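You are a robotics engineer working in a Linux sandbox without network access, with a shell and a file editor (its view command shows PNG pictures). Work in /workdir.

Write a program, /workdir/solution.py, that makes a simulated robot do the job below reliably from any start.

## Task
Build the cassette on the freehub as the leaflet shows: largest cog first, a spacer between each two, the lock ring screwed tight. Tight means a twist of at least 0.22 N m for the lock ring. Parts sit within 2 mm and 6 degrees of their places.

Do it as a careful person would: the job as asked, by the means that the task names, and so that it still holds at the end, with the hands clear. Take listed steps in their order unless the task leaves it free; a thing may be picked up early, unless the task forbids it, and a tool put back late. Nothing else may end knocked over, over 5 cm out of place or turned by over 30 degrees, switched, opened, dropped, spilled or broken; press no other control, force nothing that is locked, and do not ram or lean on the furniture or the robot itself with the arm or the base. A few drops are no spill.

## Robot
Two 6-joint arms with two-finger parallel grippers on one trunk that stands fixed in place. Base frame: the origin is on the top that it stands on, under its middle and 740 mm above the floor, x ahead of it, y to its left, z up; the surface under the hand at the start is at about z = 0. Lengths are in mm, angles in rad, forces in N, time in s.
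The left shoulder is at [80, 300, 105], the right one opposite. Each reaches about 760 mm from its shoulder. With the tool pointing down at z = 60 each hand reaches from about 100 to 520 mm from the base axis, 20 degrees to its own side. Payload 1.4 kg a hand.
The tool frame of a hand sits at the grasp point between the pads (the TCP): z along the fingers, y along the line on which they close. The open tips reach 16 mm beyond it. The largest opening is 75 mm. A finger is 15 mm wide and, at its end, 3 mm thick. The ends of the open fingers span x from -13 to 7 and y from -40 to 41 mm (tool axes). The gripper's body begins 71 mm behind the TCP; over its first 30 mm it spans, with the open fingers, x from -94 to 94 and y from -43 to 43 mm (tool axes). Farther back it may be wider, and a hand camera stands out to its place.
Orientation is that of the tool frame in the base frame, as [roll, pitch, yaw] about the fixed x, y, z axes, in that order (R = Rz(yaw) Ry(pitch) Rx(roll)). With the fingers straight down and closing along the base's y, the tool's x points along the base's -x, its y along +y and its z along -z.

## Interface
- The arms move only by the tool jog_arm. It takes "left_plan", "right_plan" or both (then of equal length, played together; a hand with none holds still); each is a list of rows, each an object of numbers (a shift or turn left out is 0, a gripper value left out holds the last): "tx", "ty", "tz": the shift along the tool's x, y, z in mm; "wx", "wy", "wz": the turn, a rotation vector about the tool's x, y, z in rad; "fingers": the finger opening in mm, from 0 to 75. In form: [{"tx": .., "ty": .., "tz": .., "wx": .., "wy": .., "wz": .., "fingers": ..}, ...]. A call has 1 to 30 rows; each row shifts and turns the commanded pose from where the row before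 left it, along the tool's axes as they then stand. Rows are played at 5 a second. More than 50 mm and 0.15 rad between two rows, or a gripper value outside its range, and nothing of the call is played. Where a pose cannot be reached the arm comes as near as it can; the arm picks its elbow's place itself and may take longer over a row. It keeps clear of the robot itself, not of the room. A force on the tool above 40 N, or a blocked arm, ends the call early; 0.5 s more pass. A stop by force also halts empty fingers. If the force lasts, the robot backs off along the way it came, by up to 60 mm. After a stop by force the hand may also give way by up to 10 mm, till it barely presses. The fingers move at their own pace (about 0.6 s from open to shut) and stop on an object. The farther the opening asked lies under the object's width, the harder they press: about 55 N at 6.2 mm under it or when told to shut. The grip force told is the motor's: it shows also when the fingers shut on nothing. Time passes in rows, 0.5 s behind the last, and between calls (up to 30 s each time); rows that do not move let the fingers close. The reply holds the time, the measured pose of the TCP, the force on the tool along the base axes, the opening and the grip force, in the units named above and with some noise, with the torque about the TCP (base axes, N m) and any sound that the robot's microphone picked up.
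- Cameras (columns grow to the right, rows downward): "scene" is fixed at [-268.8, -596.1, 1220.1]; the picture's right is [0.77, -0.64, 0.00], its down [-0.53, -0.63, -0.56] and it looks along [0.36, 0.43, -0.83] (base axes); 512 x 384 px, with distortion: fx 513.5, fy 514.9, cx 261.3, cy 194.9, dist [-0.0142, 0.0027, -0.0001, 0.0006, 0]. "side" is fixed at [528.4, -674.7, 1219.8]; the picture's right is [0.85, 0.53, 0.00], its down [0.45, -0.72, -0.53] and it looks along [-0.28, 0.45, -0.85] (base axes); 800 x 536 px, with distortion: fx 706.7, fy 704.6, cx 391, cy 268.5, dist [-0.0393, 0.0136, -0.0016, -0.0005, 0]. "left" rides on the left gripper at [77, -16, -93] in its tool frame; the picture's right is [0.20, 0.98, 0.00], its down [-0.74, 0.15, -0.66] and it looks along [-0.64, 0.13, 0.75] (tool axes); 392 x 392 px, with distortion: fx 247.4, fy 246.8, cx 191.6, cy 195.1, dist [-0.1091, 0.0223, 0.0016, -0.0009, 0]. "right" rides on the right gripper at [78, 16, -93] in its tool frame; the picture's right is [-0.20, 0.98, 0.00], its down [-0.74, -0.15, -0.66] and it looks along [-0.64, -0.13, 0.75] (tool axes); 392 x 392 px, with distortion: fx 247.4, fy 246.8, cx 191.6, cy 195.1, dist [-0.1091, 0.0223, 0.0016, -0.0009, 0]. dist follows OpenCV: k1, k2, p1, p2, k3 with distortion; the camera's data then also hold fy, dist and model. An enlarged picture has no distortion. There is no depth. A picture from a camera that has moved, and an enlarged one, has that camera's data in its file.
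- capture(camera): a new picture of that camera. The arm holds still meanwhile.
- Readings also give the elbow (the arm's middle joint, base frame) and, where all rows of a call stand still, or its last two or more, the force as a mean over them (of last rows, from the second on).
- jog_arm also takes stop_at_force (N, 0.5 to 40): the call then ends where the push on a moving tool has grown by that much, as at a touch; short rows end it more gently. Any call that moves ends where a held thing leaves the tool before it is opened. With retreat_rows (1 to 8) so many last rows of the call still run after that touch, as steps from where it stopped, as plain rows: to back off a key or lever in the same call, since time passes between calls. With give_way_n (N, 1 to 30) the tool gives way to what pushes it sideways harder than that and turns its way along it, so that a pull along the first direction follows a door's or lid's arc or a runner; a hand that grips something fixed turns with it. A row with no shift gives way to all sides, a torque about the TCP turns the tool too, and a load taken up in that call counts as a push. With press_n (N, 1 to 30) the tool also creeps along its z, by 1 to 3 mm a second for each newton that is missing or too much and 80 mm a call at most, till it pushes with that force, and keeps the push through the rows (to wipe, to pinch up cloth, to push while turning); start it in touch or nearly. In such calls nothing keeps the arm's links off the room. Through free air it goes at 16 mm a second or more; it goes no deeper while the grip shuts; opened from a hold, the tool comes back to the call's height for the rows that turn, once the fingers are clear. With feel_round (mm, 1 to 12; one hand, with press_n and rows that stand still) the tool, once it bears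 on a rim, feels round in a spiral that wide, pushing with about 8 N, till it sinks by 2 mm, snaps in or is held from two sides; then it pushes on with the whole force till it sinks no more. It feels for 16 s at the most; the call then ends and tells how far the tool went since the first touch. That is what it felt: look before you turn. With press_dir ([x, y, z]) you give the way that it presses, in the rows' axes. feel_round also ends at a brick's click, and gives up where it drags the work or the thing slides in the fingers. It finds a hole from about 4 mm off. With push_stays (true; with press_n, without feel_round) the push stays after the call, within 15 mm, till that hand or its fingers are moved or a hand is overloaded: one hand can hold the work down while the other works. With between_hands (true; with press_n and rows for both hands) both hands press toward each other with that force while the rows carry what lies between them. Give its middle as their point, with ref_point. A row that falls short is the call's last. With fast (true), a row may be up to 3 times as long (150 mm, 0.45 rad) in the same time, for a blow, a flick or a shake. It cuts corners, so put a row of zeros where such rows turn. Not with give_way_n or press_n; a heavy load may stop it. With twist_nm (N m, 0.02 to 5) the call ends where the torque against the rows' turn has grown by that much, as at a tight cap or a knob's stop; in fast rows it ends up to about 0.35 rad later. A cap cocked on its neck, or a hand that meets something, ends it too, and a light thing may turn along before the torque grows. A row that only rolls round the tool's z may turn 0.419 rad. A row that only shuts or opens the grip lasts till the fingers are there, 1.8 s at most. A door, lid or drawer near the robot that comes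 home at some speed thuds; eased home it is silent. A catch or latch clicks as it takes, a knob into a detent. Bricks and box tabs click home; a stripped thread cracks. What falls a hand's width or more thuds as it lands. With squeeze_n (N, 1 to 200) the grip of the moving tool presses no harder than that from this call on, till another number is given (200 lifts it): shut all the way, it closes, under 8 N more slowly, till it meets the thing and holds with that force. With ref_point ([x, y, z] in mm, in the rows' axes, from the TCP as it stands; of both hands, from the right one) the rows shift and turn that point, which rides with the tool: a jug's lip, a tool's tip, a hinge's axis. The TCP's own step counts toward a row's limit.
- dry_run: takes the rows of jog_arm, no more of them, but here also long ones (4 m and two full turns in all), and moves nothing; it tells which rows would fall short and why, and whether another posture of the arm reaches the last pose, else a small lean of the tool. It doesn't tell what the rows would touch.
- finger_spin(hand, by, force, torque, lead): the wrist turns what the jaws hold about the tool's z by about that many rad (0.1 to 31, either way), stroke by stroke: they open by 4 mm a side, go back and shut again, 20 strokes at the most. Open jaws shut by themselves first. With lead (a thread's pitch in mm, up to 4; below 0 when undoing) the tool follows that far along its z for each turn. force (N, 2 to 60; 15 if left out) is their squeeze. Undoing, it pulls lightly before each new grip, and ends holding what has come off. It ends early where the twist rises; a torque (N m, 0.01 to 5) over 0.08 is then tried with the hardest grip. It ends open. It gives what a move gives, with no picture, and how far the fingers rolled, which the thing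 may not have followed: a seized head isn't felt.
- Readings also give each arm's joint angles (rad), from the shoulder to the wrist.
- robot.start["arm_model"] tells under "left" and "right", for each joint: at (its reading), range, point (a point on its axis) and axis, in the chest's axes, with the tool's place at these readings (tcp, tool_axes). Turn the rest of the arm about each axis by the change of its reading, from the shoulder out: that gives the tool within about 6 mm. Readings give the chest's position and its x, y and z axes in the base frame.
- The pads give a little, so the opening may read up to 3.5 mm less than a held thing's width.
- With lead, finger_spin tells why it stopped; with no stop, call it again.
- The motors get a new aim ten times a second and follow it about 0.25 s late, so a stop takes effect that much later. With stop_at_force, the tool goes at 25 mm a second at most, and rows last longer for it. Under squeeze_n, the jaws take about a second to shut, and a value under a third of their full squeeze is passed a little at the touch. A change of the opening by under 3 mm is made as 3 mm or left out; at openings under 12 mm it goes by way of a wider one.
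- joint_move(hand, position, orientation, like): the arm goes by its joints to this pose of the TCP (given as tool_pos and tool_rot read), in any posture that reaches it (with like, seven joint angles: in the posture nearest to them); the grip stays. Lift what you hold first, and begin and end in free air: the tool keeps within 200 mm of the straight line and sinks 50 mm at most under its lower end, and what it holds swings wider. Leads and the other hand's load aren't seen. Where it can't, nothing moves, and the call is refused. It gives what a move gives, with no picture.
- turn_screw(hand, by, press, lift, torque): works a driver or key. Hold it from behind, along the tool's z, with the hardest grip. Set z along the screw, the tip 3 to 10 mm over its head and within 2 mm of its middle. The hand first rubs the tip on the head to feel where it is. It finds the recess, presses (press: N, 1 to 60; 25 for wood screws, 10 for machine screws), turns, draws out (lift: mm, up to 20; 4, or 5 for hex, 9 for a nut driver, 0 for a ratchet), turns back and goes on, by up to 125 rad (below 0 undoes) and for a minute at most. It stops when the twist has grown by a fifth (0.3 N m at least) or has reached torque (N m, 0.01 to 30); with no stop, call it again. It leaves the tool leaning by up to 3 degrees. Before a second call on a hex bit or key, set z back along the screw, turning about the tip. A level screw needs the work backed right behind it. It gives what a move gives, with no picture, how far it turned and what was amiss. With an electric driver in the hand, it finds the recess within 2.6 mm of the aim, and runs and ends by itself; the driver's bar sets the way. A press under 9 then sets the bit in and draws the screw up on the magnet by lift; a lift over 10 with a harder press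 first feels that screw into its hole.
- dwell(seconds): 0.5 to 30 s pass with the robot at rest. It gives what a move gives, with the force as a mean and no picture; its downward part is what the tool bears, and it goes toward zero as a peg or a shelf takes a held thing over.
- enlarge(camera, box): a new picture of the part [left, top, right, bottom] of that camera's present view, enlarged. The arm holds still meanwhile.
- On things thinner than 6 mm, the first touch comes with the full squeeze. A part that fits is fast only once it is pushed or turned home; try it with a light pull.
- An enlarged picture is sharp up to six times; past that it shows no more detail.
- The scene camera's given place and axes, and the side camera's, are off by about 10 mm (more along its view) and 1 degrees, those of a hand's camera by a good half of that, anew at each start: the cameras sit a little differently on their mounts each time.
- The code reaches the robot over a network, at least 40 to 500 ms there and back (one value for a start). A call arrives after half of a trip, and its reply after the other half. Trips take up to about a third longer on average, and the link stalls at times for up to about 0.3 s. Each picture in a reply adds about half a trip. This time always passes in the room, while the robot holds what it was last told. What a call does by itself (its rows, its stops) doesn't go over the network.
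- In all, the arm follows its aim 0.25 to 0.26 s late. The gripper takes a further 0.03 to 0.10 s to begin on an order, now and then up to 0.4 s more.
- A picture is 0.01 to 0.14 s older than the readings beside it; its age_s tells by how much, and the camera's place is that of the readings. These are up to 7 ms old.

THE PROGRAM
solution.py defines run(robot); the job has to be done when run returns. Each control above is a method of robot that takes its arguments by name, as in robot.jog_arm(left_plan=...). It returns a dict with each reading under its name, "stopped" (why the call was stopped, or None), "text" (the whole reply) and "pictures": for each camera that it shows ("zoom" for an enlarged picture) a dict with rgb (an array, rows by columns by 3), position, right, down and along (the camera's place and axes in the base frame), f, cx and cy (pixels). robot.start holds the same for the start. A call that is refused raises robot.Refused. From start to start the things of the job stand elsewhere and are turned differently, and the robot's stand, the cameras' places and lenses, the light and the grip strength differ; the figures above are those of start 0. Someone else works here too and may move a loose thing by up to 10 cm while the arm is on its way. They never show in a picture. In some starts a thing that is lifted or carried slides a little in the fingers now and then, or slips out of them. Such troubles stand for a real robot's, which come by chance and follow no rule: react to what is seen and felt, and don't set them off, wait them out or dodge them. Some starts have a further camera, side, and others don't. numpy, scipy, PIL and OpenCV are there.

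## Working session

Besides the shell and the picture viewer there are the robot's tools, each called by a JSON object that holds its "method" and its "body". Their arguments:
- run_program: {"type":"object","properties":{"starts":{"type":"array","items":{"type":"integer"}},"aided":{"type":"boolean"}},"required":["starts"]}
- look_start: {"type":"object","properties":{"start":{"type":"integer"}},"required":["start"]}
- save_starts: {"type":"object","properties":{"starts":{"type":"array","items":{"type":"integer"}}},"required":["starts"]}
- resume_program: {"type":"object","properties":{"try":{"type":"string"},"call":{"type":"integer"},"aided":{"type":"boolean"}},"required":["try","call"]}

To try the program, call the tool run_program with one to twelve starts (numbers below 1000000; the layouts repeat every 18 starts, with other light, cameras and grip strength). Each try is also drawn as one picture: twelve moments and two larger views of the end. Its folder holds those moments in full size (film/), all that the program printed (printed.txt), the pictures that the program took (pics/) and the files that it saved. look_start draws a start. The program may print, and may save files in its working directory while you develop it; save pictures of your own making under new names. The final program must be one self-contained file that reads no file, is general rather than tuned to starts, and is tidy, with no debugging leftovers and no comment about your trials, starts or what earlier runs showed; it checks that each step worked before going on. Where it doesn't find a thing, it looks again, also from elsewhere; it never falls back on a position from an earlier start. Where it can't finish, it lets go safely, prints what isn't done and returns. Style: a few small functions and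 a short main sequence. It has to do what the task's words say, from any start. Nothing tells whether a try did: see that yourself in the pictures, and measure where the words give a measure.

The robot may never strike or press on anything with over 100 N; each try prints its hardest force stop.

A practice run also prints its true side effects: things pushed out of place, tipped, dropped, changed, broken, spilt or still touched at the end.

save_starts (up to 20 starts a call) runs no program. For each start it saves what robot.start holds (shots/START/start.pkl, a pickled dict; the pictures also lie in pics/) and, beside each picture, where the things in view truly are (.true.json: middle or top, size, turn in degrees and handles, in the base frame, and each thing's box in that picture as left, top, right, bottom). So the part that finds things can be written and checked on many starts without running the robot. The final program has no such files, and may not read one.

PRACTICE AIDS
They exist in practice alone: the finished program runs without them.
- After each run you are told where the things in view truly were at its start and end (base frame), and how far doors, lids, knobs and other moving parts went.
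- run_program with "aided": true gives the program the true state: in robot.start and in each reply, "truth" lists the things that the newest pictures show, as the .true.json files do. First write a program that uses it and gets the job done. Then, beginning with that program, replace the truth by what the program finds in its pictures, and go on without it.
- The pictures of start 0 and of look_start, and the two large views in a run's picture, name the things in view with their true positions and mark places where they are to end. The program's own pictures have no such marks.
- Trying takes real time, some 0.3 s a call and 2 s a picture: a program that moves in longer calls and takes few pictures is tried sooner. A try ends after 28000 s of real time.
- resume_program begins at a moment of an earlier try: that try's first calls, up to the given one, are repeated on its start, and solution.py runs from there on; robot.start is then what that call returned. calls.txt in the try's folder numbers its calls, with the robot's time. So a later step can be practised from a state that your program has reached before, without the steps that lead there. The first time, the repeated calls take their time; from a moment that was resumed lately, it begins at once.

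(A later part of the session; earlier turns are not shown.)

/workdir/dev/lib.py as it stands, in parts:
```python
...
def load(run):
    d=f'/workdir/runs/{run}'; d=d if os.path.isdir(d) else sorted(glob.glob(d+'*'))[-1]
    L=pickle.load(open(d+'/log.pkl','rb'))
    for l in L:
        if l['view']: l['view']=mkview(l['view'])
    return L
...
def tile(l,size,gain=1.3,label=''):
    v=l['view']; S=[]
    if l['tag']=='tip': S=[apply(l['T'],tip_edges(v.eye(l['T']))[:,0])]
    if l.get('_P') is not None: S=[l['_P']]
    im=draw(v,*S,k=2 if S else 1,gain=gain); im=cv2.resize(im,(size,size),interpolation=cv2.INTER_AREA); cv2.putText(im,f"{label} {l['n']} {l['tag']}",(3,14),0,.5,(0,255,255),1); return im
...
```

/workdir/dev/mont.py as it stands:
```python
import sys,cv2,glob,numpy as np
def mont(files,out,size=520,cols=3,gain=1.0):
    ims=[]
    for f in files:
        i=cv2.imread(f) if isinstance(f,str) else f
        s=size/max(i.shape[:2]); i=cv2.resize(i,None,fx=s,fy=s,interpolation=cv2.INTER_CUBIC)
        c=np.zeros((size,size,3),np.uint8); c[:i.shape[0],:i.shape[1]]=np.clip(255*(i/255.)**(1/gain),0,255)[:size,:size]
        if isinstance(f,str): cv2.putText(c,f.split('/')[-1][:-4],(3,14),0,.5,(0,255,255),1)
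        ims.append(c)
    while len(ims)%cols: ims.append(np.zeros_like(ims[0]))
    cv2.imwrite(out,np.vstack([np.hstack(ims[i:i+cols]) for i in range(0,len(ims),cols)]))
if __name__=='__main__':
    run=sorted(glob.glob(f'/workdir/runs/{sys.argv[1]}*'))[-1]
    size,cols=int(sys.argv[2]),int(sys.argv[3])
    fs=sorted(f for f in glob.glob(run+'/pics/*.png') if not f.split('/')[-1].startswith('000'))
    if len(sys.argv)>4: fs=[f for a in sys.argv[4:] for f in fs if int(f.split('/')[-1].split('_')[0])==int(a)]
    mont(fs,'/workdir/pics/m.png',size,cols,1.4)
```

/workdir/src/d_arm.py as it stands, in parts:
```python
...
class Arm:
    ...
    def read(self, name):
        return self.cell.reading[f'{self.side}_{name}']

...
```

```bash
cd /workdir; cat > dev/v1.py <<'E'
exec(open('/workdir/dev/lib.py').read())
L=load('036_start14')
ims=[tile(l,480,1.3) for l in L if l['view'] and l['n'] in (702,706,1153,1172,595,599)]
mont(ims,'/workdir/pics/m.png',480,3)
E
python3 dev/v1.py; awk '/PART 7/,/PART 8/' runs/036_start14/dev.txt | cut -c1-200; grep -n "FORCE\|force" runs/036_start8/dev.txt | cut -c1-160;  awk '/PART 9/,/PART 10/' runs/036_start8/dev.txt | cut -c1-200
```

```text
PART 7 spacer
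[572] ring {'T': [-20.0, -285.3, 12.5, -2.8, -7.8, 0.8], 'score': 0.79, 'share': 0.72}
[572] choice {'way': 270.0, 'pitch': 30.0, 'cost': 0.51}
[575] ring {'T': [-19.5, -282.4, 12.9, -3.0, -9.7, -0.2], 'score': 0.69, 'share': 0.87}
[581] down {'lift': 1.0, 'off': [-0.17, -0.11, 1.51]}
[582] shut {'w': 41.5, 'name': 'spacer'}
DROP spacer right [  -0. -256.   61.] tilt 9 ['add_spacer', 'hook_spacer', 'bring_ring', 'travel']
[587] trouble {'why': 'dropped on purpose'}
[592] ring {'T': [-17.3, -351.0, 12.0, -0.5, -1.7, -0.0], 'score': 0.98, 'share': 0.97}
[592] choice {'way': 270.0, 'pitch': 30.0, 'cost': 0.65}
[596] ring {'T': [-18.3, -346.5, 16.7, 0.1, 0.0, -0.0], 'score': 0.78, 'share': 0.91}
[604] down {'lift': 0.0, 'off': [0.68, 0.64, 0.8]}
[605] shut {'w': 41.5, 'name': 'spacer'}
[608] ring {'T': [9.7, 14.1, 160.4, 8.1, -1.8, -25.9], 'score': 0.95, 'share': 0.85}
[609] tip {'T': [1.0, 2.4, 69.0, -0.0, 0.0, -0.0], 'share': 0.65}
[611] ring {'T': [5.2, 7.3, 146.8, 9.8, -4.9, 0.1], 'score': 0.95, 'share': 0.73}
[622] above {'miss': 0.45, 'held': [4.0, -0.5, 14.7, 80.6, -129.8, -21.5]}
[623] hook {'place': [-1.08, 1.08, 127.77], 'F': [-1.07, -0.07, 1.6]}
[624] hook {'place': [-1.51, 0.77, 118.12], 'F': [-4.34, 0.02, 0.6]}
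[625] hook {'place': [-1.29, -0.09, 119.3], 'F': [1.14, 1.55, -0.6]}
[626] sink {'name': 'spacer', 'place': [1.49, 4.01, 111.17], 'F': [-2.4, -3.2, -1.4]}
[629] tip {'T': [1.2, 2.0, 68.6, -0.0, 0.0, -0.0], 'share': 0.72}
[629] seated {'name': 'spacer', 'dz': -0.05, 'share': 0.84}
rows 4
checkpoint p8 629
PART 8 16T cog
184:[489] STOP jog_arm stopped in row 1 (right hand): the force on the tool passed its limit at 43 N (the reading
185:[490] trouble {'why': 'the right arm: stopped in row 1 (right hand): the force on the tool passed its limit at 43 N (the readings are from after the stop); 
260:[675] STOP jog_arm stopped in row 1 (right hand): the force on the tool passed its limit at 41 N (the reading
261:[676] trouble {'why': 'the right arm: stopped in row 1 (right hand): the force on the tool passed its limit at 41 N (the readings are from after the stop); 
397:[1024] STOP jog_arm stopped in row 1 (right hand): the force on the tool passed its limit at 93 N (the reading
398:[1025] trouble {'why': 'the right arm: stopped in row 1 (right hand): the force on the tool passed its limit at 93 N (the readings are from after the stop);
408:[1069] STOP jog_arm stopped in row 14 (right hand): the force on the tool passed its limit at 40 N (the readin
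409:[1070] trouble {'why': 'the right arm: stopped in row 14 (right hand): the force on the tool passed its limit at 40 N (the readings are from after the stop)
PART 9 spacer
[934] ring {'T': [78.4, -354.3, 15.7, -16.6, -9.0, -0.8], 'score': -0.01, 'share': 0.53}
[936] ring {'T': [72.1, -352.8, 26.3, -1.0, 2.3, -0.1], 'score': -0.01, 'share': 0.7}
[938] ring {'T': [74.2, -350.8, 24.5, 1.2, 1.0, -0.0], 'score': -0.01, 'share': 0.6}
[940] ring {'T': [65.6, -165.0, 0.6, -12.1, 2.2, -0.2], 'score': 0.01, 'share': 0.39}
[943] ring {'T': [67.8, -352.6, 31.9, -1.5, -9.8, 0.2], 'score': -0.01, 'share': 0.67}
[946] ring {'T': [80.4, -354.4, 19.6, -0.9, -0.5, 0.0], 'score': -0.01, 'share': 0.82}
[949] ring {'T': [193.3, -81.7, 1.5, 18.9, 12.1, -0.7], 'score': -0.0, 'share': 0.42}
[951] ring {'T': [62.6, -231.1, 14.7, -2.7, -14.0, 1.2], 'score': 0.0, 'share': 0.34}
[953] ring {'T': [76.8, -360.9, 14.0, -0.7, -6.7, -0.0], 'score': 0.04, 'share': 0.39}
[955] ring {'T': [-32.5, -384.7, 15.7, 19.5, -0.1, -0.2], 'score': 0.0, 'share': 0.5}
[957] ring {'T': [21.5, -374.9, 15.0, 13.1, 11.2, -0.2], 'score': -0.0, 'share': 0.3}
[959] ring {'T': [-42.4, -45.9, 16.6, -3.9, 24.0, -2.3], 'score': -0.0, 'share': 0.45}
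[961] ring {'T': [197.0, -87.0, 0.0, 13.5, 10.9, -0.3], 'score': -0.0, 'share': 0.45}
[963] ring {'T': [91.0, 54.0, 11.6, -4.0, 20.1, -1.7], 'score': 0.0, 'share': 0.45}
[966] ring {'T': [-68.7, -366.0, 16.2, 3.7, 12.9, -0.4], 'score': -0.0, 'share': 0.27}
[968] ring {'T': [-30.3, 3.3, 14.9, 20.2, -1.5, -0.1], 'score': -0.0, 'share': 0.43}
[970] ring {'T': [79.4, 49.9, -1.9, 0.1, 1.1, -0.0], 'score': 0.99, 'share': 0.99}
[970] choice {'way': 180.0, 'pitch': 18.0, 'cost': 101.23}
[974] ring {'T': [80.7, 49.1, -2.3, -0.3, 0.1, 0.1], 'score': 0.99, 'share': 0.95}
[984] down {'lift': 0.0, 'off': [1.38, 1.41, 3.16]}
[985] shut {'w': 41.3, 'name': 'spacer'}
DROP spacer right [78. 49. 28.] tilt 1 ['add_spacer', 'hook_spacer', 'bring_ring', 'travel']
[990] trouble {'why': 'dropped on purpose'}
[996] ring {'T': [192.3, 7.5, 4.1, 15.6, 17.6, 0.2], 'score': -0.0, 'share': 0.49}
[999] ring {'T': [80.6, -356.4, 1.2, 4.8, -8.0, -0.3], 'score': 0.0, 'share': 0.3}
[1001] ring {'T': [72.2, -351.9, 26.8, -0.5, 2.1, -0.1], 'score': -0.01, 'share': 0.71}
[1004] ring {'T': [194.5, -87.6, 3.9, 11.2, 10.7, -0.1], 'score': -0.0, 'share': 0.49}
[1006] ring {'T': [77.9, 50.9, -2.2, 0.2, 0.8, 0.0], 'score': 0.99, 'share': 0.99}
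[1006] choice {'way': 180.0, 'pitch': 18.0, 'cost': 120.64}
[1013] ring {'T': [77.6, 49.6, -2.5, -0.4, 0.3, 0.0], 'score': 0.99, 'share': 0.96}
[1024] STOP jog_arm stopped in row 1 (right hand): the force on the tool passed its limit at 93 N (the reading
[1025] trouble {'why': 'the right arm: stopped in row 1 (right hand): the force on the tool passed its limit at 93 N (the readings are from after the stop); the commanded pos'}
[1031] ring {'T': [197.5, 5.2, -0.6, 6.3, 19.0, -0.6], 'score': -0.0, 'share': 0.47}
[1033] ring {'T': [89.9, -169.0, 1.3, -10.1, -0.7, 0.0], 'score': 0.0, 'share': 0.32}
[1035] ring {'T': [78.1, -353.3, 20.4, -0.3, -0.5, -0.1], 'score': -0.01, 'share': 0.69}
[1037] ring {'T': [183.8, -81.1, 14.9, 12.4, 14.3, 0.2], 'score': -0.0, 'share': 0.49}
[1040] ring {'T': [77.4, 52.1, -1.1, 0.3, 1.2, 0.1], 'score': 0.7, 'share': 0.64}
[1040] choice {'way': 180.0, 'pitch': 18.0, 'cost': 99.68}
[1047] ring {'T': [77.9, 48.5, -2.5, -0.6, 0.4, 0.1], 'score': 0.99, 'share': 0.98}
[1066] down {'lift': 0.0, 'off': [5.11, 3.17, 3.16]}
[1067] shut {'w': 40.0, 'name': 'spacer'}
[1069] STOP jog_arm stopped in row 14 (right hand): the force on the tool passed its limit at 40 N (the readin
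[1070] trouble {'why': 'the right arm: stopped in row 14 (right hand): the force on the tool passed its limit at 40 N (the readings are from after the stop); the commanded po'}
[1074] ring {'T': [15.9, 21.1, 158.9, 4.3, -8.9, 46.6], 'score': 0.99, 'share': 0.93}
[1075] tip {'T': [1.0, -0.3, 70.8, -0.0, 0.0, 0.0], 'share': 0.57}
[1077] ring {'T': [-1.7, -2.8, 151.4, 7.4, -6.8, 0.6], 'score': 0.98, 'share': 0.87}
[1079] above {'miss': 0.49, 'held': [9.5, -1.3, 16.4, 63.7, -149.6, -10.8]}
[1080] hook {'place': [-0.63, 0.39, 127.13], 'F': [-1.35, -0.18, 0.5]}
[1081] hook {'place': [-1.36, -0.15, 120.83], 'F': [-2.2, -0.3, 0.8]}
[1082] hook {'place': [-1.62, 0.36, 117.83], 'F': [3.1, -0.64, 0.5]}
[1083] sink {'name': 'spacer', 'place': [2.72, 0.49, 116.06], 'F': [-2.1, -1.9, -1.5]}
[1086] tip {'T': [1.5, 0.6, 68.9, -0.0, 0.0, -0.0], 'share': 0.67}
[1086] seated {'name': 'spacer', 'dz': -0.81, 'share': 0.89}
rows 5
checkpoint p10 1086
PART 10 14T cog
```

View /workdir/pics/m.png

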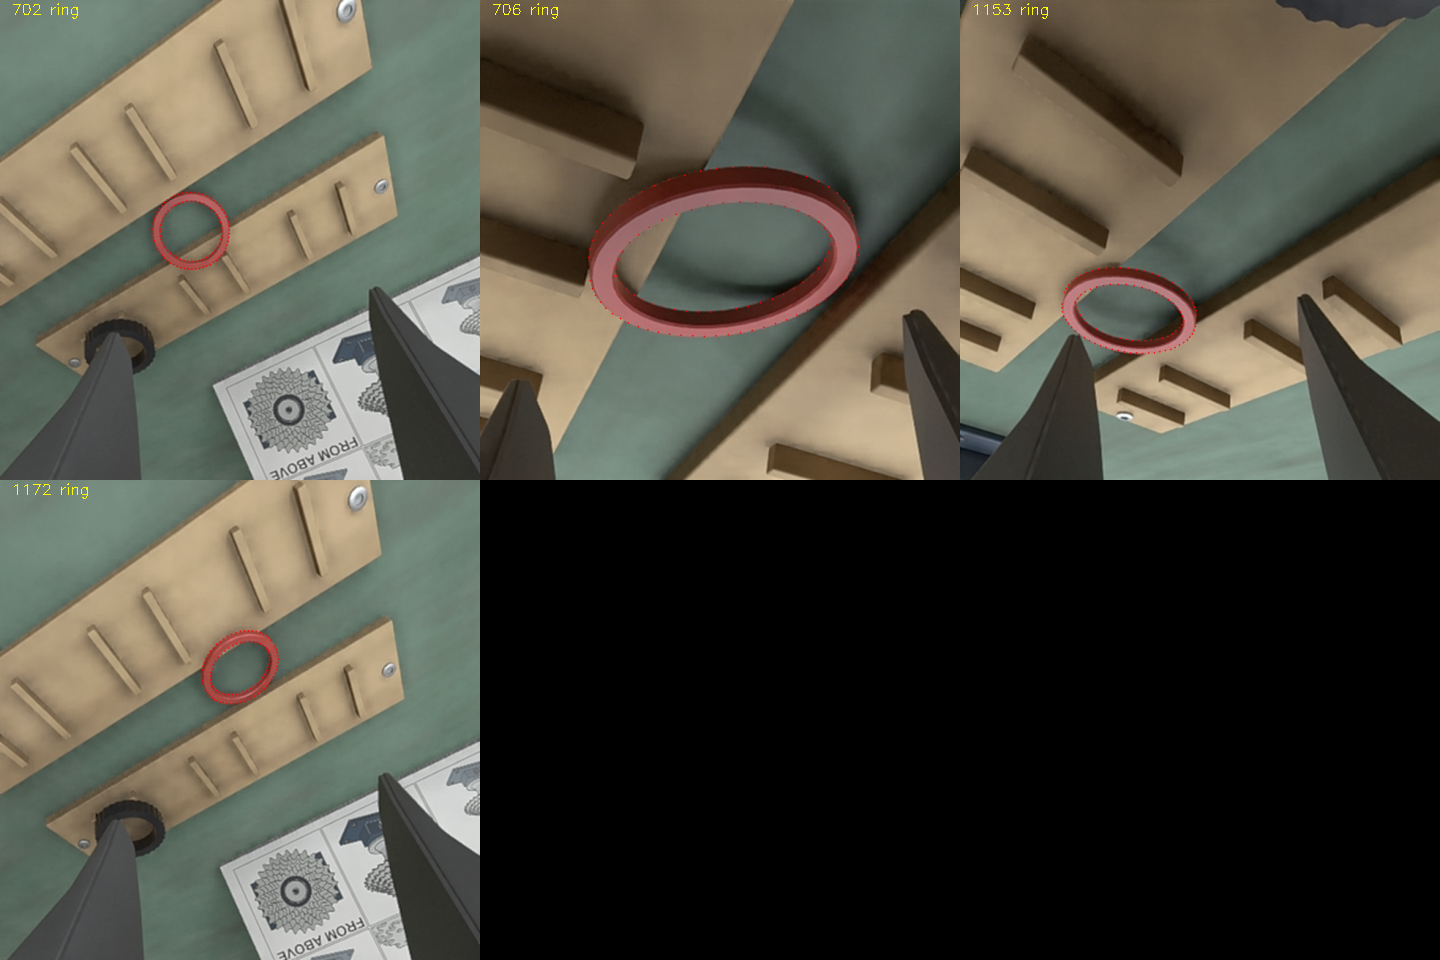

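```bash
cd /workdir; ls runs/036_start8; sed -n '1012,1026p' runs/036_start8/calls.txt | cut -c1-420; echo; sed -n '704,720p' runs/036_start14/calls.txt | cut -c1-300
```

```text
calls.txt
cp_p1.pkl
cp_p10.pkl
cp_p11.pkl
cp_p12.pkl
cp_p2.pkl
cp_p3.pkl
cp_p4.pkl
cp_p5.pkl
cp_p6.pkl
cp_p7.pkl
cp_p8.pkl
cp_p9.pkl
cp_ready.pkl
dev.txt
film
film.png
log.pkl
pics
printed.txt
solution.py
1012 2479.1 s jog_arm
1013 2479.5 s enlarge
1014 2481.2 s jog_arm
1015 2482.4 s jog_arm
1016 2483.7 s jog_arm
1017 2485.0 s jog_arm
1018 2486.1 s jog_arm
1019 2487.1 s jog_arm
1020 2488.2 s jog_arm
1021 2489.2 s jog_arm
1022 2490.2 s jog_arm
1023 2491.3 s jog_arm
1024 2492.6 s jog_arm
1025 2493.6 s joint_move
1026 2495.0 s jog_arm

704 1507.7 s jog_arm
705 1508.9 s jog_arm
706 1509.2 s enlarge
707 1510.7 s jog_arm
708 1511.7 s jog_arm
709 1512.6 s jog_arm
710 1513.6 s jog_arm
711 1514.8 s jog_arm
712 1515.8 s jog_arm
713 1516.7 s jog_arm
714 1517.7 s jog_arm
715 1518.6 s jog_arm
716 1519.6 s jog_arm
717 1520.5 s jog_arm
718 1521.6 s jog_arm
719 1522.6 s joint_move
720 1524.0 s jog_arm
```

```bash
cd /workdir; grep -H -B2 "STOP.*the held" runs/0{2,3}*/dev.txt | cut -c1-170 | grep -v "^--" | sed 's/runs\///; s/dev.txt//' | head -90; grep -H "held" runs/034*/printed.txt | cut -c1-200
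```

```text
026_start7/-[534] shut {'w': 1.1, 'name': '14T cog'}
026_start7/-[539] tip {'T': [-0.0, -0.1, 69.1, 0.0, -0.0, -0.0], 'share': 0.73}
026_start7/:[540] STOP jog_arm stopped in row 7 (right hand): the held thing left the tool; the commanded pose is now the
026_start7/-[654] down {'tip': [-21.08, -6.23, 0.9], 'F': [1.3, 0.4, 1.5]}
026_start7/-[656] shut {'w': 10.6, 'name': '14T cog'}
026_start7/:[657] STOP jog_arm stopped in row 4 (left hand): the held thing left the tool; the commanded pose is now the 
027_start38/-[62] choice {'cost': 0.19}
027_start38/-[70] shut {'w': 1.7, 'name': '28T cog'}
027_start38/:[71] STOP jog_arm stopped in row 4 (left hand): the held thing left the tool; the commanded pose is now the 
027_start38/-[460] tip {'T': [1.0, 0.5, 69.3, 0.0, 0.0, -0.0], 'share': 0.71}
027_start38/-[461] SOUND ['heard: thud']
027_start38/:[461] STOP jog_arm stopped in row 16 (right hand): the held thing left the tool; the commanded pose is now th
027_start41/-[82] tip {'T': [0.7, -0.2, 69.2, 0.0, -0.0, -0.0], 'share': 0.67}
027_start41/-[83] SOUND ['heard: thud']
027_start41/:[83] STOP jog_arm stopped in row 18 (right hand): the held thing left the tool; the commanded pose is now th
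027_start41/-[127] shut {'w': 40.8, 'name': '28T cog'}
027_start41/-[129] SOUND ['heard: thud']
027_start41/:[129] STOP jog_arm stopped in row 17 (left hand): the held thing left the tool; the commanded pose is now the
028_start41/-[141] cog {'teeth': 28, 'T': [-147.5, -47.2, 1.5, 0.0, 0.4, -78.8], 'share': 0.83}
028_start41/-[148] shut {'w': 41.2, 'name': '28T cog'}
028_start41/:[149] STOP jog_arm stopped in row 3 (left hand): the held thing left the tool; the commanded pose is now the 
028_start41/-[170] cog {'teeth': 28, 'T': [-150.8, -44.0, 1.4, 0.0, 0.5, -79.8], 'share': 0.82}
028_start41/-[179] shut {'w': 42.0, 'name': '28T cog'}
028_start41/:[180] STOP jog_arm stopped in row 3 (left hand): the held thing left the tool; the commanded pose is now the 
028_start41/-[202] cog {'teeth': 28, 'T': [-152.6, -49.0, 1.2, -0.1, 0.4, -75.4], 'share': 0.81}
028_start41/-[209] shut {'w': 42.4, 'name': '28T cog'}
028_start41/:[210] STOP jog_arm stopped in row 3 (left hand): the held thing left the tool; the commanded pose is now the 
028_start41/-[218] cog {'teeth': 28, 'T': [-153.0, -47.8, 1.5, -0.1, 0.5, -72.6], 'share': 0.81}
028_start41/-[223] shut {'w': 42.4, 'name': '28T cog'}
028_start41/:[224] STOP jog_arm stopped in row 3 (left hand): the held thing left the tool; the commanded pose is now the 
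028_start41/-[247] cog {'teeth': 28, 'T': [-170.4, -50.8, 1.4, -0.0, 0.4, -69.2], 'share': 0.78}
028_start41/-[252] shut {'w': 38.8, 'name': '28T cog'}
028_start41/:[253] STOP jog_arm stopped in row 1 (left hand): the held thing left the tool; the commanded pose is now the 
028_start41/-[261] cog {'teeth': 28, 'T': [-172.1, -50.6, 1.5, 0.1, 0.6, -70.5], 'share': 0.79}
028_start41/-[266] shut {'w': 44.0, 'name': '28T cog'}
028_start41/:[267] STOP jog_arm stopped in row 3 (left hand): the held thing left the tool; the commanded pose is now the 
028_start41/-[275] cog {'teeth': 28, 'T': [-171.5, -51.4, 1.5, -0.2, 0.5, -69.0], 'share': 0.78}
028_start41/-[281] shut {'w': 39.6, 'name': '28T cog'}
028_start41/:[282] STOP jog_arm stopped in row 3 (left hand): the held thing left the tool; the commanded pose is now the 
029_start41/-TRIAL (0, 14, 10, 0.5) err [ 0.4 -0.6  0.4 -0.1  0.2  0.1] F -0.7 10.3 9.2 w 42.4 12.7 [42.4, 42.4, 42.4, 42.4]
029_start41/-[154] cog {'teeth': 28, 'T': [-148.5, -47.1, 1.5, 0.1, 0.6, -81.3], 'share': 0.8}
029_start41/:[164] STOP jog_arm stopped in row 3 (left hand): the held thing left the tool; the commanded pose is now the 
029_start41/-TRIAL (0, 14, 10, 0) err [-4.6  2.8 -0.7 -0.8 -1.3 -0.2] F -2.6 3.8 3.4 w 42.0 11.5 [12.8, 0.0, 0.0, 0.0]
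029_start41/-[172] cog {'teeth': 28, 'T': [-159.5, -45.0, 1.8, 0.1, 0.6, -77.5], 'share': 0.78}
029_start41/:[184] STOP jog_arm stopped in row 5 (left hand): the held thing left the tool; the commanded pose is now the 
029_start41/-TRIAL (0, 14, 24, 0) err [-1.8 -0.8 -0.4 -0.1 -1.1  0.1] F -1.3 5.1 3.0 w 42.0 24.9 [42.0, 42.0, 42.0, 42.0]
029_start41/-[276] cog {'teeth': 28, 'T': [-164.7, -61.1, 1.6, 0.0, 0.6, -70.3], 'share': 0.78}
029_start41/:[284] STOP jog_arm stopped in row 6 (left hand): the held thing left the tool; the commanded pose is now the 
029_start41/:[285] STOP joint_move stopped (left hand): the held thing left the tool; the commanded pose is now the measured 
029_start41/-TRIAL (0, 14, 32, 0.5) err [-2.6 -1.1  0.1  0.2 -0.9 -0.1] F -0.1 9.5 8.9 w 41.6 29.7 [41.6, 0.0, 0.0, 0.0]
029_start41/-[291] cog {'teeth': 28, 'T': [-173.8, -65.4, 1.8, -0.0, 0.7, -70.6], 'share': 0.8}
029_start41/:[303] STOP jog_arm stopped in row 4 (left hand): the held thing left the tool; the commanded pose is now the 
029_start41/-[308] cog {'teeth': 28, 'T': [-183.1, -68.5, -2.4, 15.8, -7.5, 4.8], 'share': 0.07}
029_start41/-[309] cog {'teeth': 28, 'T': [-171.6, -92.5, 2.2, -0.1, 0.6, -70.6], 'share': 0.71}
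029_start41/:[320] STOP jog_arm stopped in row 4 (left hand): the held thing left the tool; the commanded pose is now the 
035_start100/-[314] choice {'cost': 0.06}
035_start100/-[324] shut {'w': 1.2, 'name': '18T cog'}
035_start100/:[325] STOP jog_arm stopped in row 4 (left hand): the held thing left the tool; the commanded pose is now the 
035_start101/-[315] tip {'T': [0.8, 0.4, 69.3, 0.0, 0.0, -0.0], 'share': 0.68}
035_start101/-[316] SOUND ['heard: thud']
035_start101/:[316] STOP jog_arm stopped in row 8 (right hand): the held thing left the tool; the commanded pose is now the
036_start13/-[164] down {'tip': [23.09, -29.79, -7.57], 'F': [2.0, 3.0, 7.6]}
036_start13/-[165] shut {'w': 46.2, 'name': '28T cog'}
036_start13/:[167] STOP jog_arm stopped in row 6 (left hand): the held thing left the tool; the commanded pose is now the 
036_start8/-[129] shut {'w': 1.6, 'name': '28T cog'}
036_start8/-[134] SOUND ['heard: thud']
036_start8/:[134] STOP jog_arm stopped in row 25 (left hand): the held thing left the tool; the commanded pose is now the
036_start8/-[151] down {'tip': [-36.49, 8.23, 0.14], 'F': [1.7, 1.9, 6.8]}
036_start8/-[152] shut {'w': 44.3, 'name': '28T cog'}
036_start8/:[154] STOP jog_arm stopped in row 7 (right hand): the held thing left the tool; the commanded pose is now the
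036_start8/-[172] shut {'w': 41.6, 'name': '28T cog'}
036_start8/-[174] SOUND ['heard: thud']
036_start8/:[174] STOP jog_arm stopped in row 20 (right hand): the held thing left the tool; the commanded pose is now th
036_start8/-[224] shut {'w': 1.6, 'name': '28T cog'}
036_start8/-[229] SOUND ['heard: thud']
036_start8/:[229] STOP jog_arm stopped in row 15 (left hand): the held thing left the tool; the commanded pose is now the
036_start8/-[464] shut {'w': 41.3, 'name': 'spacer'}
036_start8/-[466] SOUND ['heard: thud']
036_start8/:[466] STOP jog_arm stopped in row 10 (right hand): the held thing left the tool; the commanded pose is now th
runs/034_start102/printed.txt:the right arm: stopped in row 17 (right hand): the held thing left the tool; the commanded pose is now the measured one; trying again
runs/034_start103/printed.txt:the right arm: stopped in row 25 (right hand): the held thing left the tool; the commanded pose is now the measured one; trying again
runs/034_start103/printed.txt:the left arm: stopped in row 25 (left hand): the held thing left the tool; the commanded pose is now the measured one; trying again
```

```bash
cd /workdir; awk '/PART 0/,0' runs/036_start13/dev.txt | cut -c1-190 | head -80; cat runs/036_start13/printed.txt | cut -c1-200 | tail -5
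cat > dev/v1.py <<'E'
exec(open('/workdir/dev/lib.py').read())
L=load('036_start13')
ls=[l for l in L if l['view'] and l['n']>70]
print([l['n'] for l in ls])
ims=[tile(l,380,1.3) for l in ls[:16]]
mont(ims,'/workdir/pics/m.png',380,4)
E
python3 dev/v1.py
```

```text
PART 0 28T cog
[64] cog {'teeth': 28, 'T': [49.3, 291.5, 66.1, 71.4, 71.6, -68.2], 'share': 0.75}
[65] cog {'teeth': 28, 'T': [49.4, 291.7, 66.1, 71.4, 71.6, -68.2], 'share': 0.77}
[65] choice {'cost': 0.21}
[70] shut {'w': 1.8, 'name': '28T cog'}
DROP 28T cog left [ 42.  57. 267.] tilt 78 ['hand_over', 'show_cog', 'choose', 'travel']
[73] SOUND ['heard: thud']
[75] trouble {'why': 'dropped on purpose'}
[80] cog {'teeth': 28, 'T': [4.0, 5.4, 113.4, 15.1, -12.6, -56.4], 'share': 0.14}
[81] tip {'T': [-2.9, 0.5, 71.9, 0.0, -0.0, -0.0], 'share': 0.95}
[81] seated {'name': '28T cog', 'dz': 0.24, 'share': 0.11}
[84] cog {'teeth': 28, 'T': [30.3, 64.4, 24.3, -15.6, 17.6, 44.4], 'share': 0.78}
[84] choice {'side': 'left', 'cost': 59.18, 'pitch': 0.0}
[87] cog {'teeth': 28, 'T': [31.6, 64.0, 23.0, -15.7, 17.5, 44.7], 'share': 0.81}
[90] down {'tip': [29.49, -35.02, -7.64], 'F': [0.6, 0.7, 6.1]}
[91] shut {'w': 58.7, 'name': '28T cog'}
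[91] trouble {'why': 'the left hand did not get hold of the 28T cog'}
[98] cog {'teeth': 28, 'T': [0.0, 0.6, 123.3, 11.8, -19.3, 30.3], 'share': 0.15}
[99] tip {'T': [-1.0, 0.9, 69.9, -0.0, -0.0, 0.0], 'share': 0.95}
[99] seated {'name': '28T cog', 'dz': -0.74, 'share': 0.09}
[102] cog {'teeth': 28, 'T': [30.1, 63.8, 23.6, -15.7, 17.4, 44.4], 'share': 0.75}
[102] choice {'side': 'left', 'cost': 64.85, 'pitch': 0.0}
[105] cog {'teeth': 28, 'T': [30.7, 63.0, 22.8, -15.6, 17.4, 44.4], 'share': 0.8}
[108] down {'tip': [26.19, -34.19, -7.56], 'F': [1.4, 4.2, 8.9]}
[109] shut {'w': 58.5, 'name': '28T cog'}
[109] trouble {'why': 'the left hand did not get hold of the 28T cog'}
[115] cog {'teeth': 28, 'T': [-0.1, 2.4, 122.6, -9.5, -8.1, 89.5], 'share': 0.14}
[116] tip {'T': [-2.9, 0.6, 72.0, -0.0, -0.0, -0.0], 'share': 0.92}
[116] seated {'name': '28T cog', 'dz': -0.1, 'share': 0.11}
[119] cog {'teeth': 28, 'T': [30.0, 63.6, 23.7, -16.0, 17.3, 44.7], 'share': 0.75}
[119] choice {'side': 'left', 'cost': 67.49, 'pitch': 0.0}
[122] cog {'teeth': 28, 'T': [31.4, 62.9, 22.8, -15.9, 17.2, 44.8], 'share': 0.8}
[124] down {'tip': [27.76, -34.42, -7.0], 'F': [0.8, 0.5, 6.7]}
[125] shut {'w': 58.7, 'name': '28T cog'}
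[125] trouble {'why': 'the left hand did not get hold of the 28T cog'}
[132] cog {'teeth': 28, 'T': [3.5, 3.1, 115.9, -8.4, -23.3, 90.6], 'share': 0.15}
[133] tip {'T': [-1.9, 0.6, 70.2, 0.0, -0.0, 0.0], 'share': 0.89}
[133] seated {'name': '28T cog', 'dz': 0.2, 'share': 0.1}
[136] cog {'teeth': 28, 'T': [30.4, 64.5, 24.1, -15.8, 17.5, 44.6], 'share': 0.78}
[136] choice {'side': 'left', 'cost': 61.12, 'pitch': 0.0}
[139] cog {'teeth': 28, 'T': [31.0, 62.6, 22.9, -15.7, 17.5, 44.6], 'share': 0.78}
[147] down {'tip': [27.89, -34.39, -5.45], 'F': [1.3, -0.5, 2.5]}
[148] shut {'w': 57.9, 'name': '28T cog'}
[148] trouble {'why': 'the left hand did not get hold of the 28T cog'}
[154] cog {'teeth': 28, 'T': [9.7, 0.6, 112.2, -0.0, -5.9, 90.8], 'share': 0.14}
[155] tip {'T': [-0.3, 0.7, 69.7, 0.0, -0.0, 0.0], 'share': 0.96}
[155] seated {'name': '28T cog', 'dz': -0.66, 'share': 0.1}
[158] cog {'teeth': 28, 'T': [30.7, 61.7, 24.3, -13.5, 19.6, 44.1], 'share': 0.76}
[158] choice {'side': 'left', 'cost': 25.92, 'pitch': 0.0}
[161] cog {'teeth': 28, 'T': [31.2, 60.7, 23.4, -13.4, 19.6, 44.1], 'share': 0.82}
[164] down {'tip': [23.09, -29.79, -7.57], 'F': [2.0, 3.0, 7.6]}
[165] shut {'w': 46.2, 'name': '28T cog'}
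[167] STOP jog_arm stopped in row 6 (left hand): the held thing left the tool; the commanded pose is now the 
[168] trouble {'why': 'the left arm: stopped in row 6 (left hand): the held thing left the tool; the commanded pose is now the measured one'}
[173] cog {'teeth': 28, 'T': [-3.2, -0.1, 125.8, -8.4, -29.9, 150.1], 'share': 0.15}
[174] tip {'T': [-2.1, 0.4, 70.3, 0.0, -0.0, 0.0], 'share': 0.86}
[174] seated {'name': '28T cog', 'dz': 0.09, 'share': 0.11}
[177] cog {'teeth': 28, 'T': [37.9, 61.9, 23.3, -7.9, 22.5, 71.1], 'share': 0.79}
[177] choice {'side': 'left', 'cost': 39.43, 'pitch': 0.0}
[180] cog {'teeth': 28, 'T': [38.3, 60.3, 22.7, -7.8, 22.6, 70.9], 'share': 0.81}
[182] down {'tip': [28.78, -22.99, -6.65], 'F': [3.4, 3.9, 7.0]}
[183] shut {'w': 44.0, 'name': '28T cog'}
[187] cog {'teeth': 28, 'T': [-8.1, -18.0, 180.4, -6.7, 37.2, 154.1], 'share': 0.1}
[188] cog {'teeth': 28, 'T': [-6.7, -19.4, 184.2, -29.1, -5.7, -24.2], 'share': 0.1}
[188] trouble {'why': 'the right camera does not see the 28T cog'}
[193] cog {'teeth': 28, 'T': [-10.9, -20.7, 193.9, -11.7, -36.7, -136.3], 'share': 0.08}
[194] cog {'teeth': 28, 'T': [-2.9, 15.9, 207.1, -25.4, 19.4, 78.9], 'share': 0.14}
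[194] trouble {'why': 'the right camera does not see the 28T cog'}
[199] cog {'teeth': 28, 'T': [-7.7, -19.9, 192.6, -28.5, 0.1, 2.7], 'share': 0.1}
[200] cog {'teeth': 28, 'T': [-11.3, -20.7, 193.7, -14.1, 34.1, 137.9], 'share': 0.1}
[200] trouble {'why': 'the right camera does not see the 28T cog'}
[205] cog {'teeth': 28, 'T': [-10.5, -20.7, 191.1, -27.6, -6.8, -25.6], 'share': 0.09}
[206] cog {'teeth': 28, 'T': [-2.7, 16.7, 202.3, -22.0, -23.0, -89.8], 'share': 0.11}
[206] trouble {'why': 'the right camera does not see the 28T cog'}
Traceback (most recent call last):
  File "solution.py", line 1387, in run
    try: experiment(robot)
         ~~~~~~~~~~^^^^^^^
  File "solution.py", line 1424, in experiment
    job(c,0,12,lambda i,part: after_rows(c,int(rng.integers(2,72 if isinstance(part,Cog) else 30))))
the right camera does not see the 28T cog; trying again
the right camera does not see the 28T cog; trying again
the right camera does not see the 28T cog; trying again
the right camera does not see the 28T cog; trying again
FAILED Lost('it went wrong too many times')
[80, 81, 81, 84, 87, 98, 99, 99, 102, 105, 115, 116, 116, 119, 122, 132, 133, 133, 136, 139, 154, 155, 155, 158, 161, 173, 174, 174, 177, 180, 187, 188, 193, 194, 199, 200, 205, 206]
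```

View /workdir/pics/m.png

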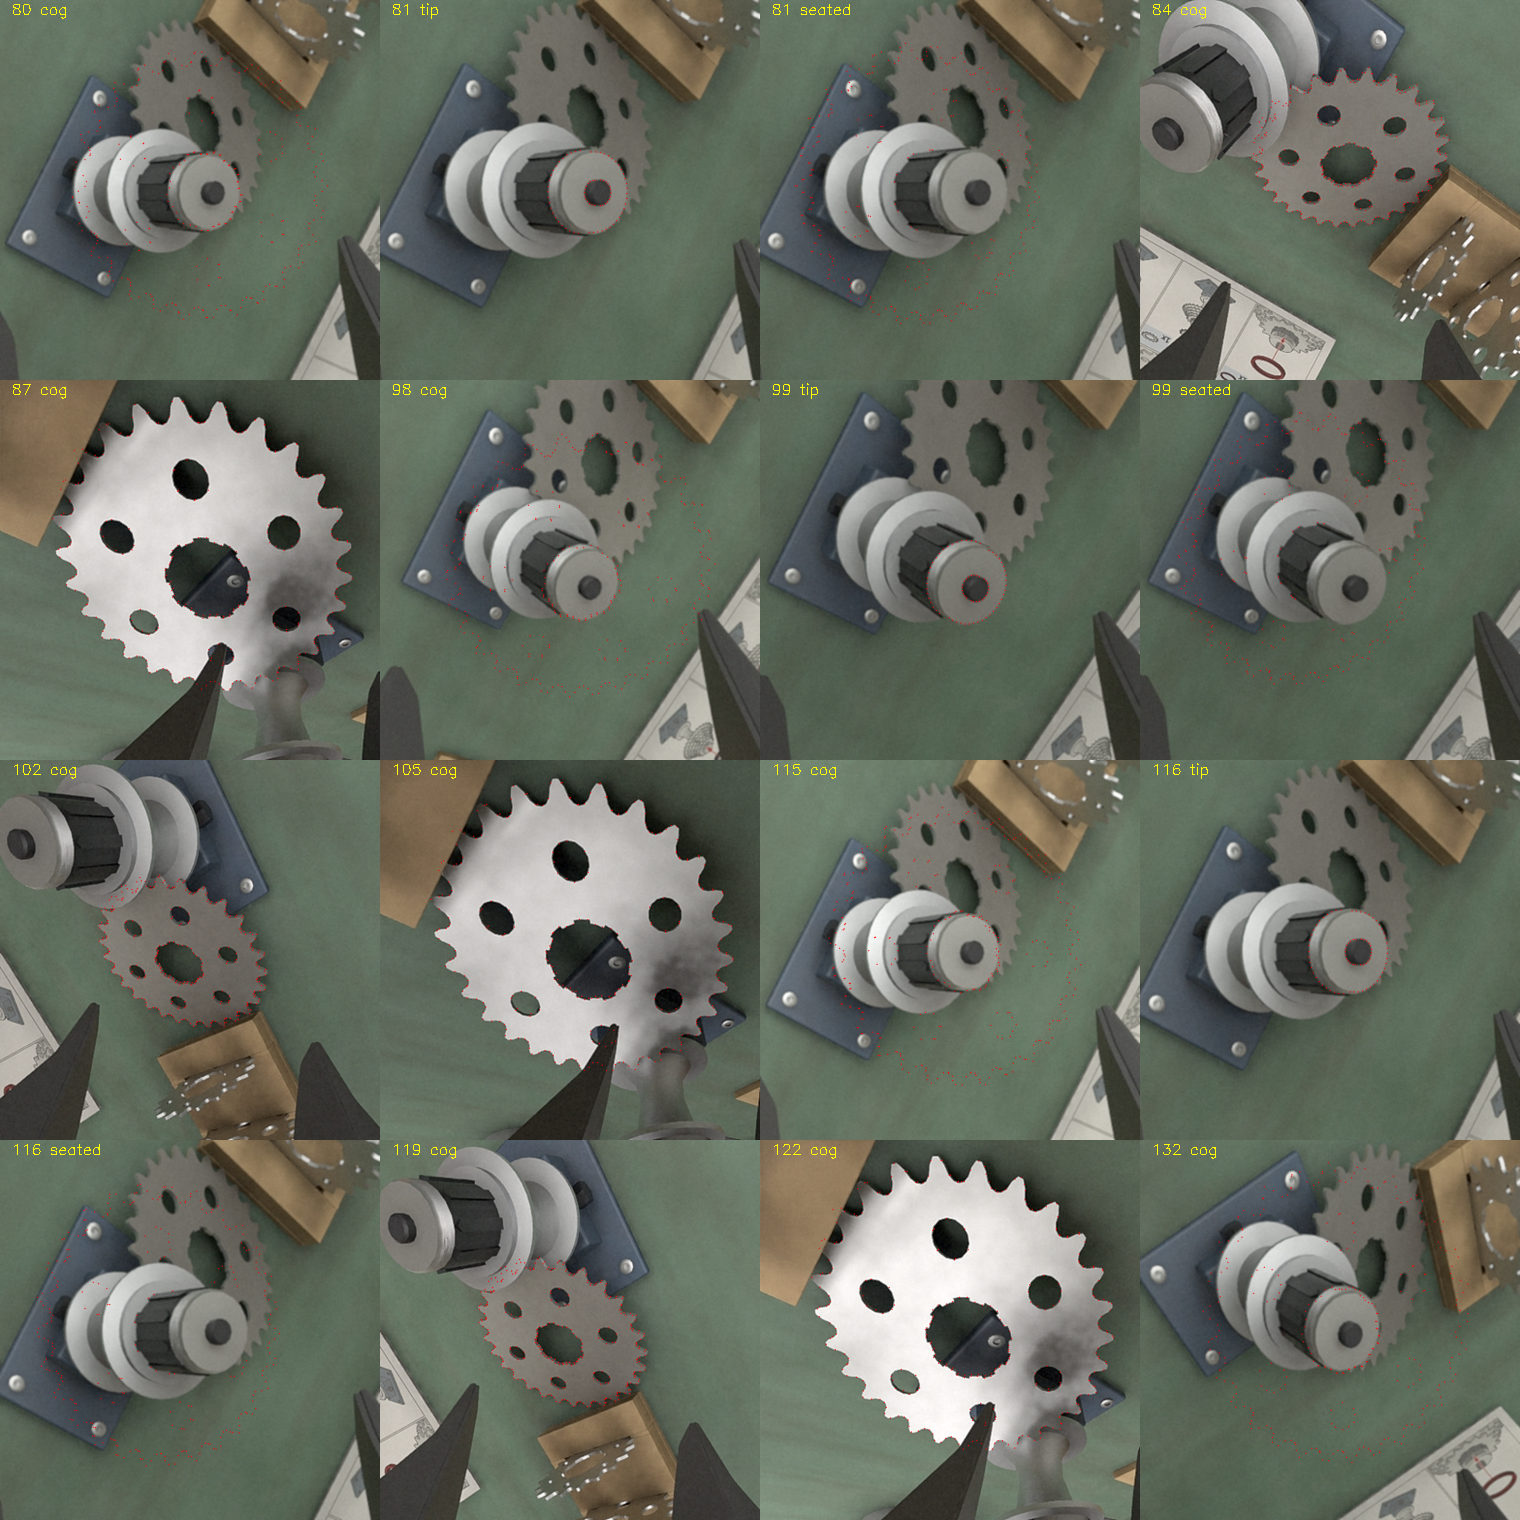

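```bash
cd /workdir; cat > dev/v1.py <<'E'
exec(open('/workdir/dev/lib.py').read())
L=load('036_start13')
ls=[l for l in L if l['view'] and l['n'] in (180,188,194,200)]
L=load('036_start8')
ls+=[l for l in L if l['view'] and l['tag']=='cog' and (120<l['n']<126 or 157<l['n']<170 or 212<l['n']<222)][:8]
ims=[tile(l,380,1.3) for l in ls[:16]]
mont(ims,'/workdir/pics/m.png',380,4)
E
python3 dev/v1.py; awk '/PART 0/,/PART 1/' runs/036_start8/dev.txt | cut -c1-150 | grep -v "tip\b.*share"
```

```text
PART 0 28T cog
[60] cog {'teeth': 28, 'T': [48.6, 291.4, 65.7, 71.5, 71.7, -67.9], 'share': 0.67}
[61] cog {'teeth': 28, 'T': [48.5, 291.5, 65.7, 71.4, 71.7, -67.9], 'share': 0.7}
[61] choice {'cost': 0.24}
[66] shut {'w': 1.6, 'name': '28T cog'}
[71] cog {'teeth': 28, 'T': [-80.4, 63.4, 201.6, 127.8, -50.2, -77.8], 'share': 0.8}
[71] choice {'cost': 0.09}
[76] shut {'w': 1.6, 'name': '28T cog'}
DROP 28T cog right [-115.   57.  142.] tilt 73 ['persist', 'add_cog', 'thread_cog', 'travel']
[85] trouble {'why': 'dropped on purpose'}
[91] cog {'teeth': 28, 'T': [-76.1, 36.8, 22.5, 23.4, -17.6, -158.6], 'share': 0.93}
[91] choice {'side': 'left', 'cost': -7.84, 'pitch': 0.0}
[94] cog {'teeth': 28, 'T': [-71.8, 37.0, 21.9, 23.4, -17.5, -158.6], 'share': 0.77}
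[98] down {'tip': [20.11, -26.69, -10.74], 'F': [-0.1, -0.6, 2.5]}
[99] shut {'w': 0.0, 'name': '28T cog'}
[99] trouble {'why': 'the left hand did not get hold of the 28T cog'}
[106] cog {'teeth': 28, 'T': [3.2, 3.5, 117.5, 15.4, -4.8, -31.0], 'share': 0.14}
[107] seated {'name': '28T cog', 'dz': -0.62, 'share': 0.09}
[109] cog {'teeth': 28, 'T': [-79.6, 37.0, 5.1, 3.9, -1.6, -154.1], 'share': 0.94}
[109] choice {'side': 'right', 'cost': -3.4, 'pitch': 0.0}
[112] cog {'teeth': 28, 'T': [-78.7, 36.1, 3.3, 4.2, -1.5, -154.3], 'share': 0.7}
[119] down {'tip': [-13.1, -31.03, -0.55], 'F': [0.3, 0.9, 7.3]}
[120] shut {'w': 42.4, 'name': '28T cog'}
[124] cog {'teeth': 28, 'T': [-59.2, 18.4, 186.4, 6.6, 43.0, -157.0], 'share': 0.55}
[124] choice {'cost': 0.04}
[129] shut {'w': 1.6, 'name': '28T cog'}
[134] SOUND ['heard: thud']
[134] STOP jog_arm stopped in row 25 (left hand): the held thing left the tool; the commanded pose is now the
[135] trouble {'why': 'the left arm: stopped in row 25 (left hand): the held thing left the tool; the commanded pose is now the measured one'}
[140] cog {'teeth': 28, 'T': [-116.9, 59.7, 1.5, 0.4, 0.1, 37.9], 'share': 0.77}
[140] choice {'side': 'right', 'cost': -2.99, 'pitch': 0.0}
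[143] cog {'teeth': 28, 'T': [-117.7, 59.8, -0.6, -0.1, 0.5, 38.1], 'share': 0.82}
[151] down {'tip': [-36.49, 8.23, 0.14], 'F': [1.7, 1.9, 6.8]}
[152] shut {'w': 44.3, 'name': '28T cog'}
[154] STOP jog_arm stopped in row 7 (right hand): the held thing left the tool; the commanded pose is now the
[155] trouble {'why': 'the right arm: stopped in row 7 (right hand): the held thing left the tool; the commanded pose is now the measured one'}
[160] cog {'teeth': 28, 'T': [-105.7, 94.3, 1.3, 0.5, 0.2, 41.9], 'share': 0.81}
[160] choice {'side': 'right', 'cost': -2.38, 'pitch': 0.0}
[163] cog {'teeth': 28, 'T': [-106.2, 94.3, -0.6, -0.1, 0.7, 42.2], 'share': 0.79}
[171] down {'tip': [-37.71, -6.26, -0.05], 'F': [0.9, 2.2, 7.8]}
[172] shut {'w': 41.6, 'name': '28T cog'}
[174] SOUND ['heard: thud']
[174] STOP jog_arm stopped in row 20 (right hand): the held thing left the tool; the commanded pose is now th
[175] trouble {'why': 'the right arm: stopped in row 20 (right hand): the held thing left the tool; the commanded pose is now the measured one'}
[181] cog {'teeth': 28, 'T': [6.9, 1.2, 110.0, -56.6, -15.1, 139.5], 'share': 0.16}
[182] seated {'name': '28T cog', 'dz': -0.15, 'share': 0.08}
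[184] cog {'teeth': 28, 'T': [31.7, 134.9, 12.8, 17.3, 20.8, 176.2], 'share': 0.2}
[187] cog {'teeth': 28, 'T': [42.5, 275.0, 64.9, 46.0, -99.1, 100.0], 'share': 0.14}
[190] cog {'teeth': 28, 'T': [69.8, 113.9, 65.6, 39.2, 105.0, -103.1], 'share': 0.18}
[193] cog {'teeth': 28, 'T': [44.9, 385.3, 60.6, 77.7, -60.8, 58.9], 'share': 0.16}
[195] cog {'teeth': 28, 'T': [31.8, 200.3, 63.7, 53.2, -89.0, 85.8], 'share': 0.17}
[198] cog {'teeth': 28, 'T': [44.1, 207.2, 62.8, 82.5, 37.7, -42.0], 'share': 0.23}
[200] cog {'teeth': 28, 'T': [20.1, 370.8, 65.9, 71.6, -64.9, 63.1], 'share': 0.15}
[203] cog {'teeth': 28, 'T': [24.1, 36.8, 13.8, -1.9, 1.7, -127.3], 'share': 0.11}
[206] cog {'teeth': 28, 'T': [-75.7, 182.1, 2.1, 0.3, 0.4, -32.4], 'share': 0.77}
[206] choice {'side': 'right', 'cost': -3.01, 'pitch': 0.0}
[210] cog {'teeth': 28, 'T': [-77.4, 183.2, -1.0, -0.3, 0.3, -32.3], 'share': 0.76}
[213] down {'tip': [-22.68, -30.19, -0.4], 'F': [1.1, 4.0, 10.9]}
[214] shut {'w': 41.6, 'name': '28T cog'}
[218] cog {'teeth': 28, 'T': [-64.3, 14.7, 183.0, 28.5, 7.4, -27.1], 'share': 0.59}
[218] choice {'cost': 0.05}
[224] shut {'w': 1.6, 'name': '28T cog'}
[229] SOUND ['heard: thud']
[229] STOP jog_arm stopped in row 15 (left hand): the held thing left the tool; the commanded pose is now the
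[230] trouble {'why': 'the left arm: stopped in row 15 (left hand): the held thing left the tool; the commanded pose is now the measured one'}
[235] cog {'teeth': 28, 'T': [-53.4, 87.2, 4.4, -2.7, -2.7, -54.9], 'share': 0.77}
[235] choice {'side': 'right', 'cost': -2.97, 'pitch': 0.0}
[237] cog {'teeth': 28, 'T': [-53.9, 87.5, 3.0, -3.0, -2.7, -54.7], 'share': 0.75}
[240] down {'tip': [-34.78, -13.59, -2.95], 'F': [0.4, 2.9, 9.1]}
[241] shut {'w': 44.0, 'name': '28T cog'}
[245] cog {'teeth': 28, 'T': [-72.5, 17.8, 184.0, 29.8, 4.4, -14.0], 'share': 0.6}
[245] choice {'cost': 0.04}
[251] shut {'w': 1.6, 'name': '28T cog'}
[258] cog {'teeth': 28, 'T': [-83.2, 55.4, 197.3, 53.7, -107.1, -33.4], 'share': 0.77}
[258] choice {'cost': 0.08}
[266] shut {'w': 1.6, 'name': '28T cog'}
[273] cog {'teeth': 28, 'T': [-9.9, -9.7, 152.0, -12.1, -7.3, -89.3], 'share': 0.69}
[277] cog {'teeth': 28, 'T': [3.2, 2.4, 143.4, -11.0, -7.3, -89.8], 'share': 0.79}
[284] above {'miss': 0.53, 'held': [-3.4, -1.1, 48.0, -65.5, 75.7, 74.0]}
[288] sink {'name': '28T cog', 'place': [-0.07, -0.14, 126.42], 'F': [-0.2, -0.5, 0.4]}
[290] laid {'tip': [-12.28, -49.91, 103.58], 'F': [0.1, -0.1, 0.4]}
[293] seated {'name': '28T cog', 'dz': -0.39, 'share': 0.74}
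rows 23
checkpoint p1 293
PART 1 spacer
```

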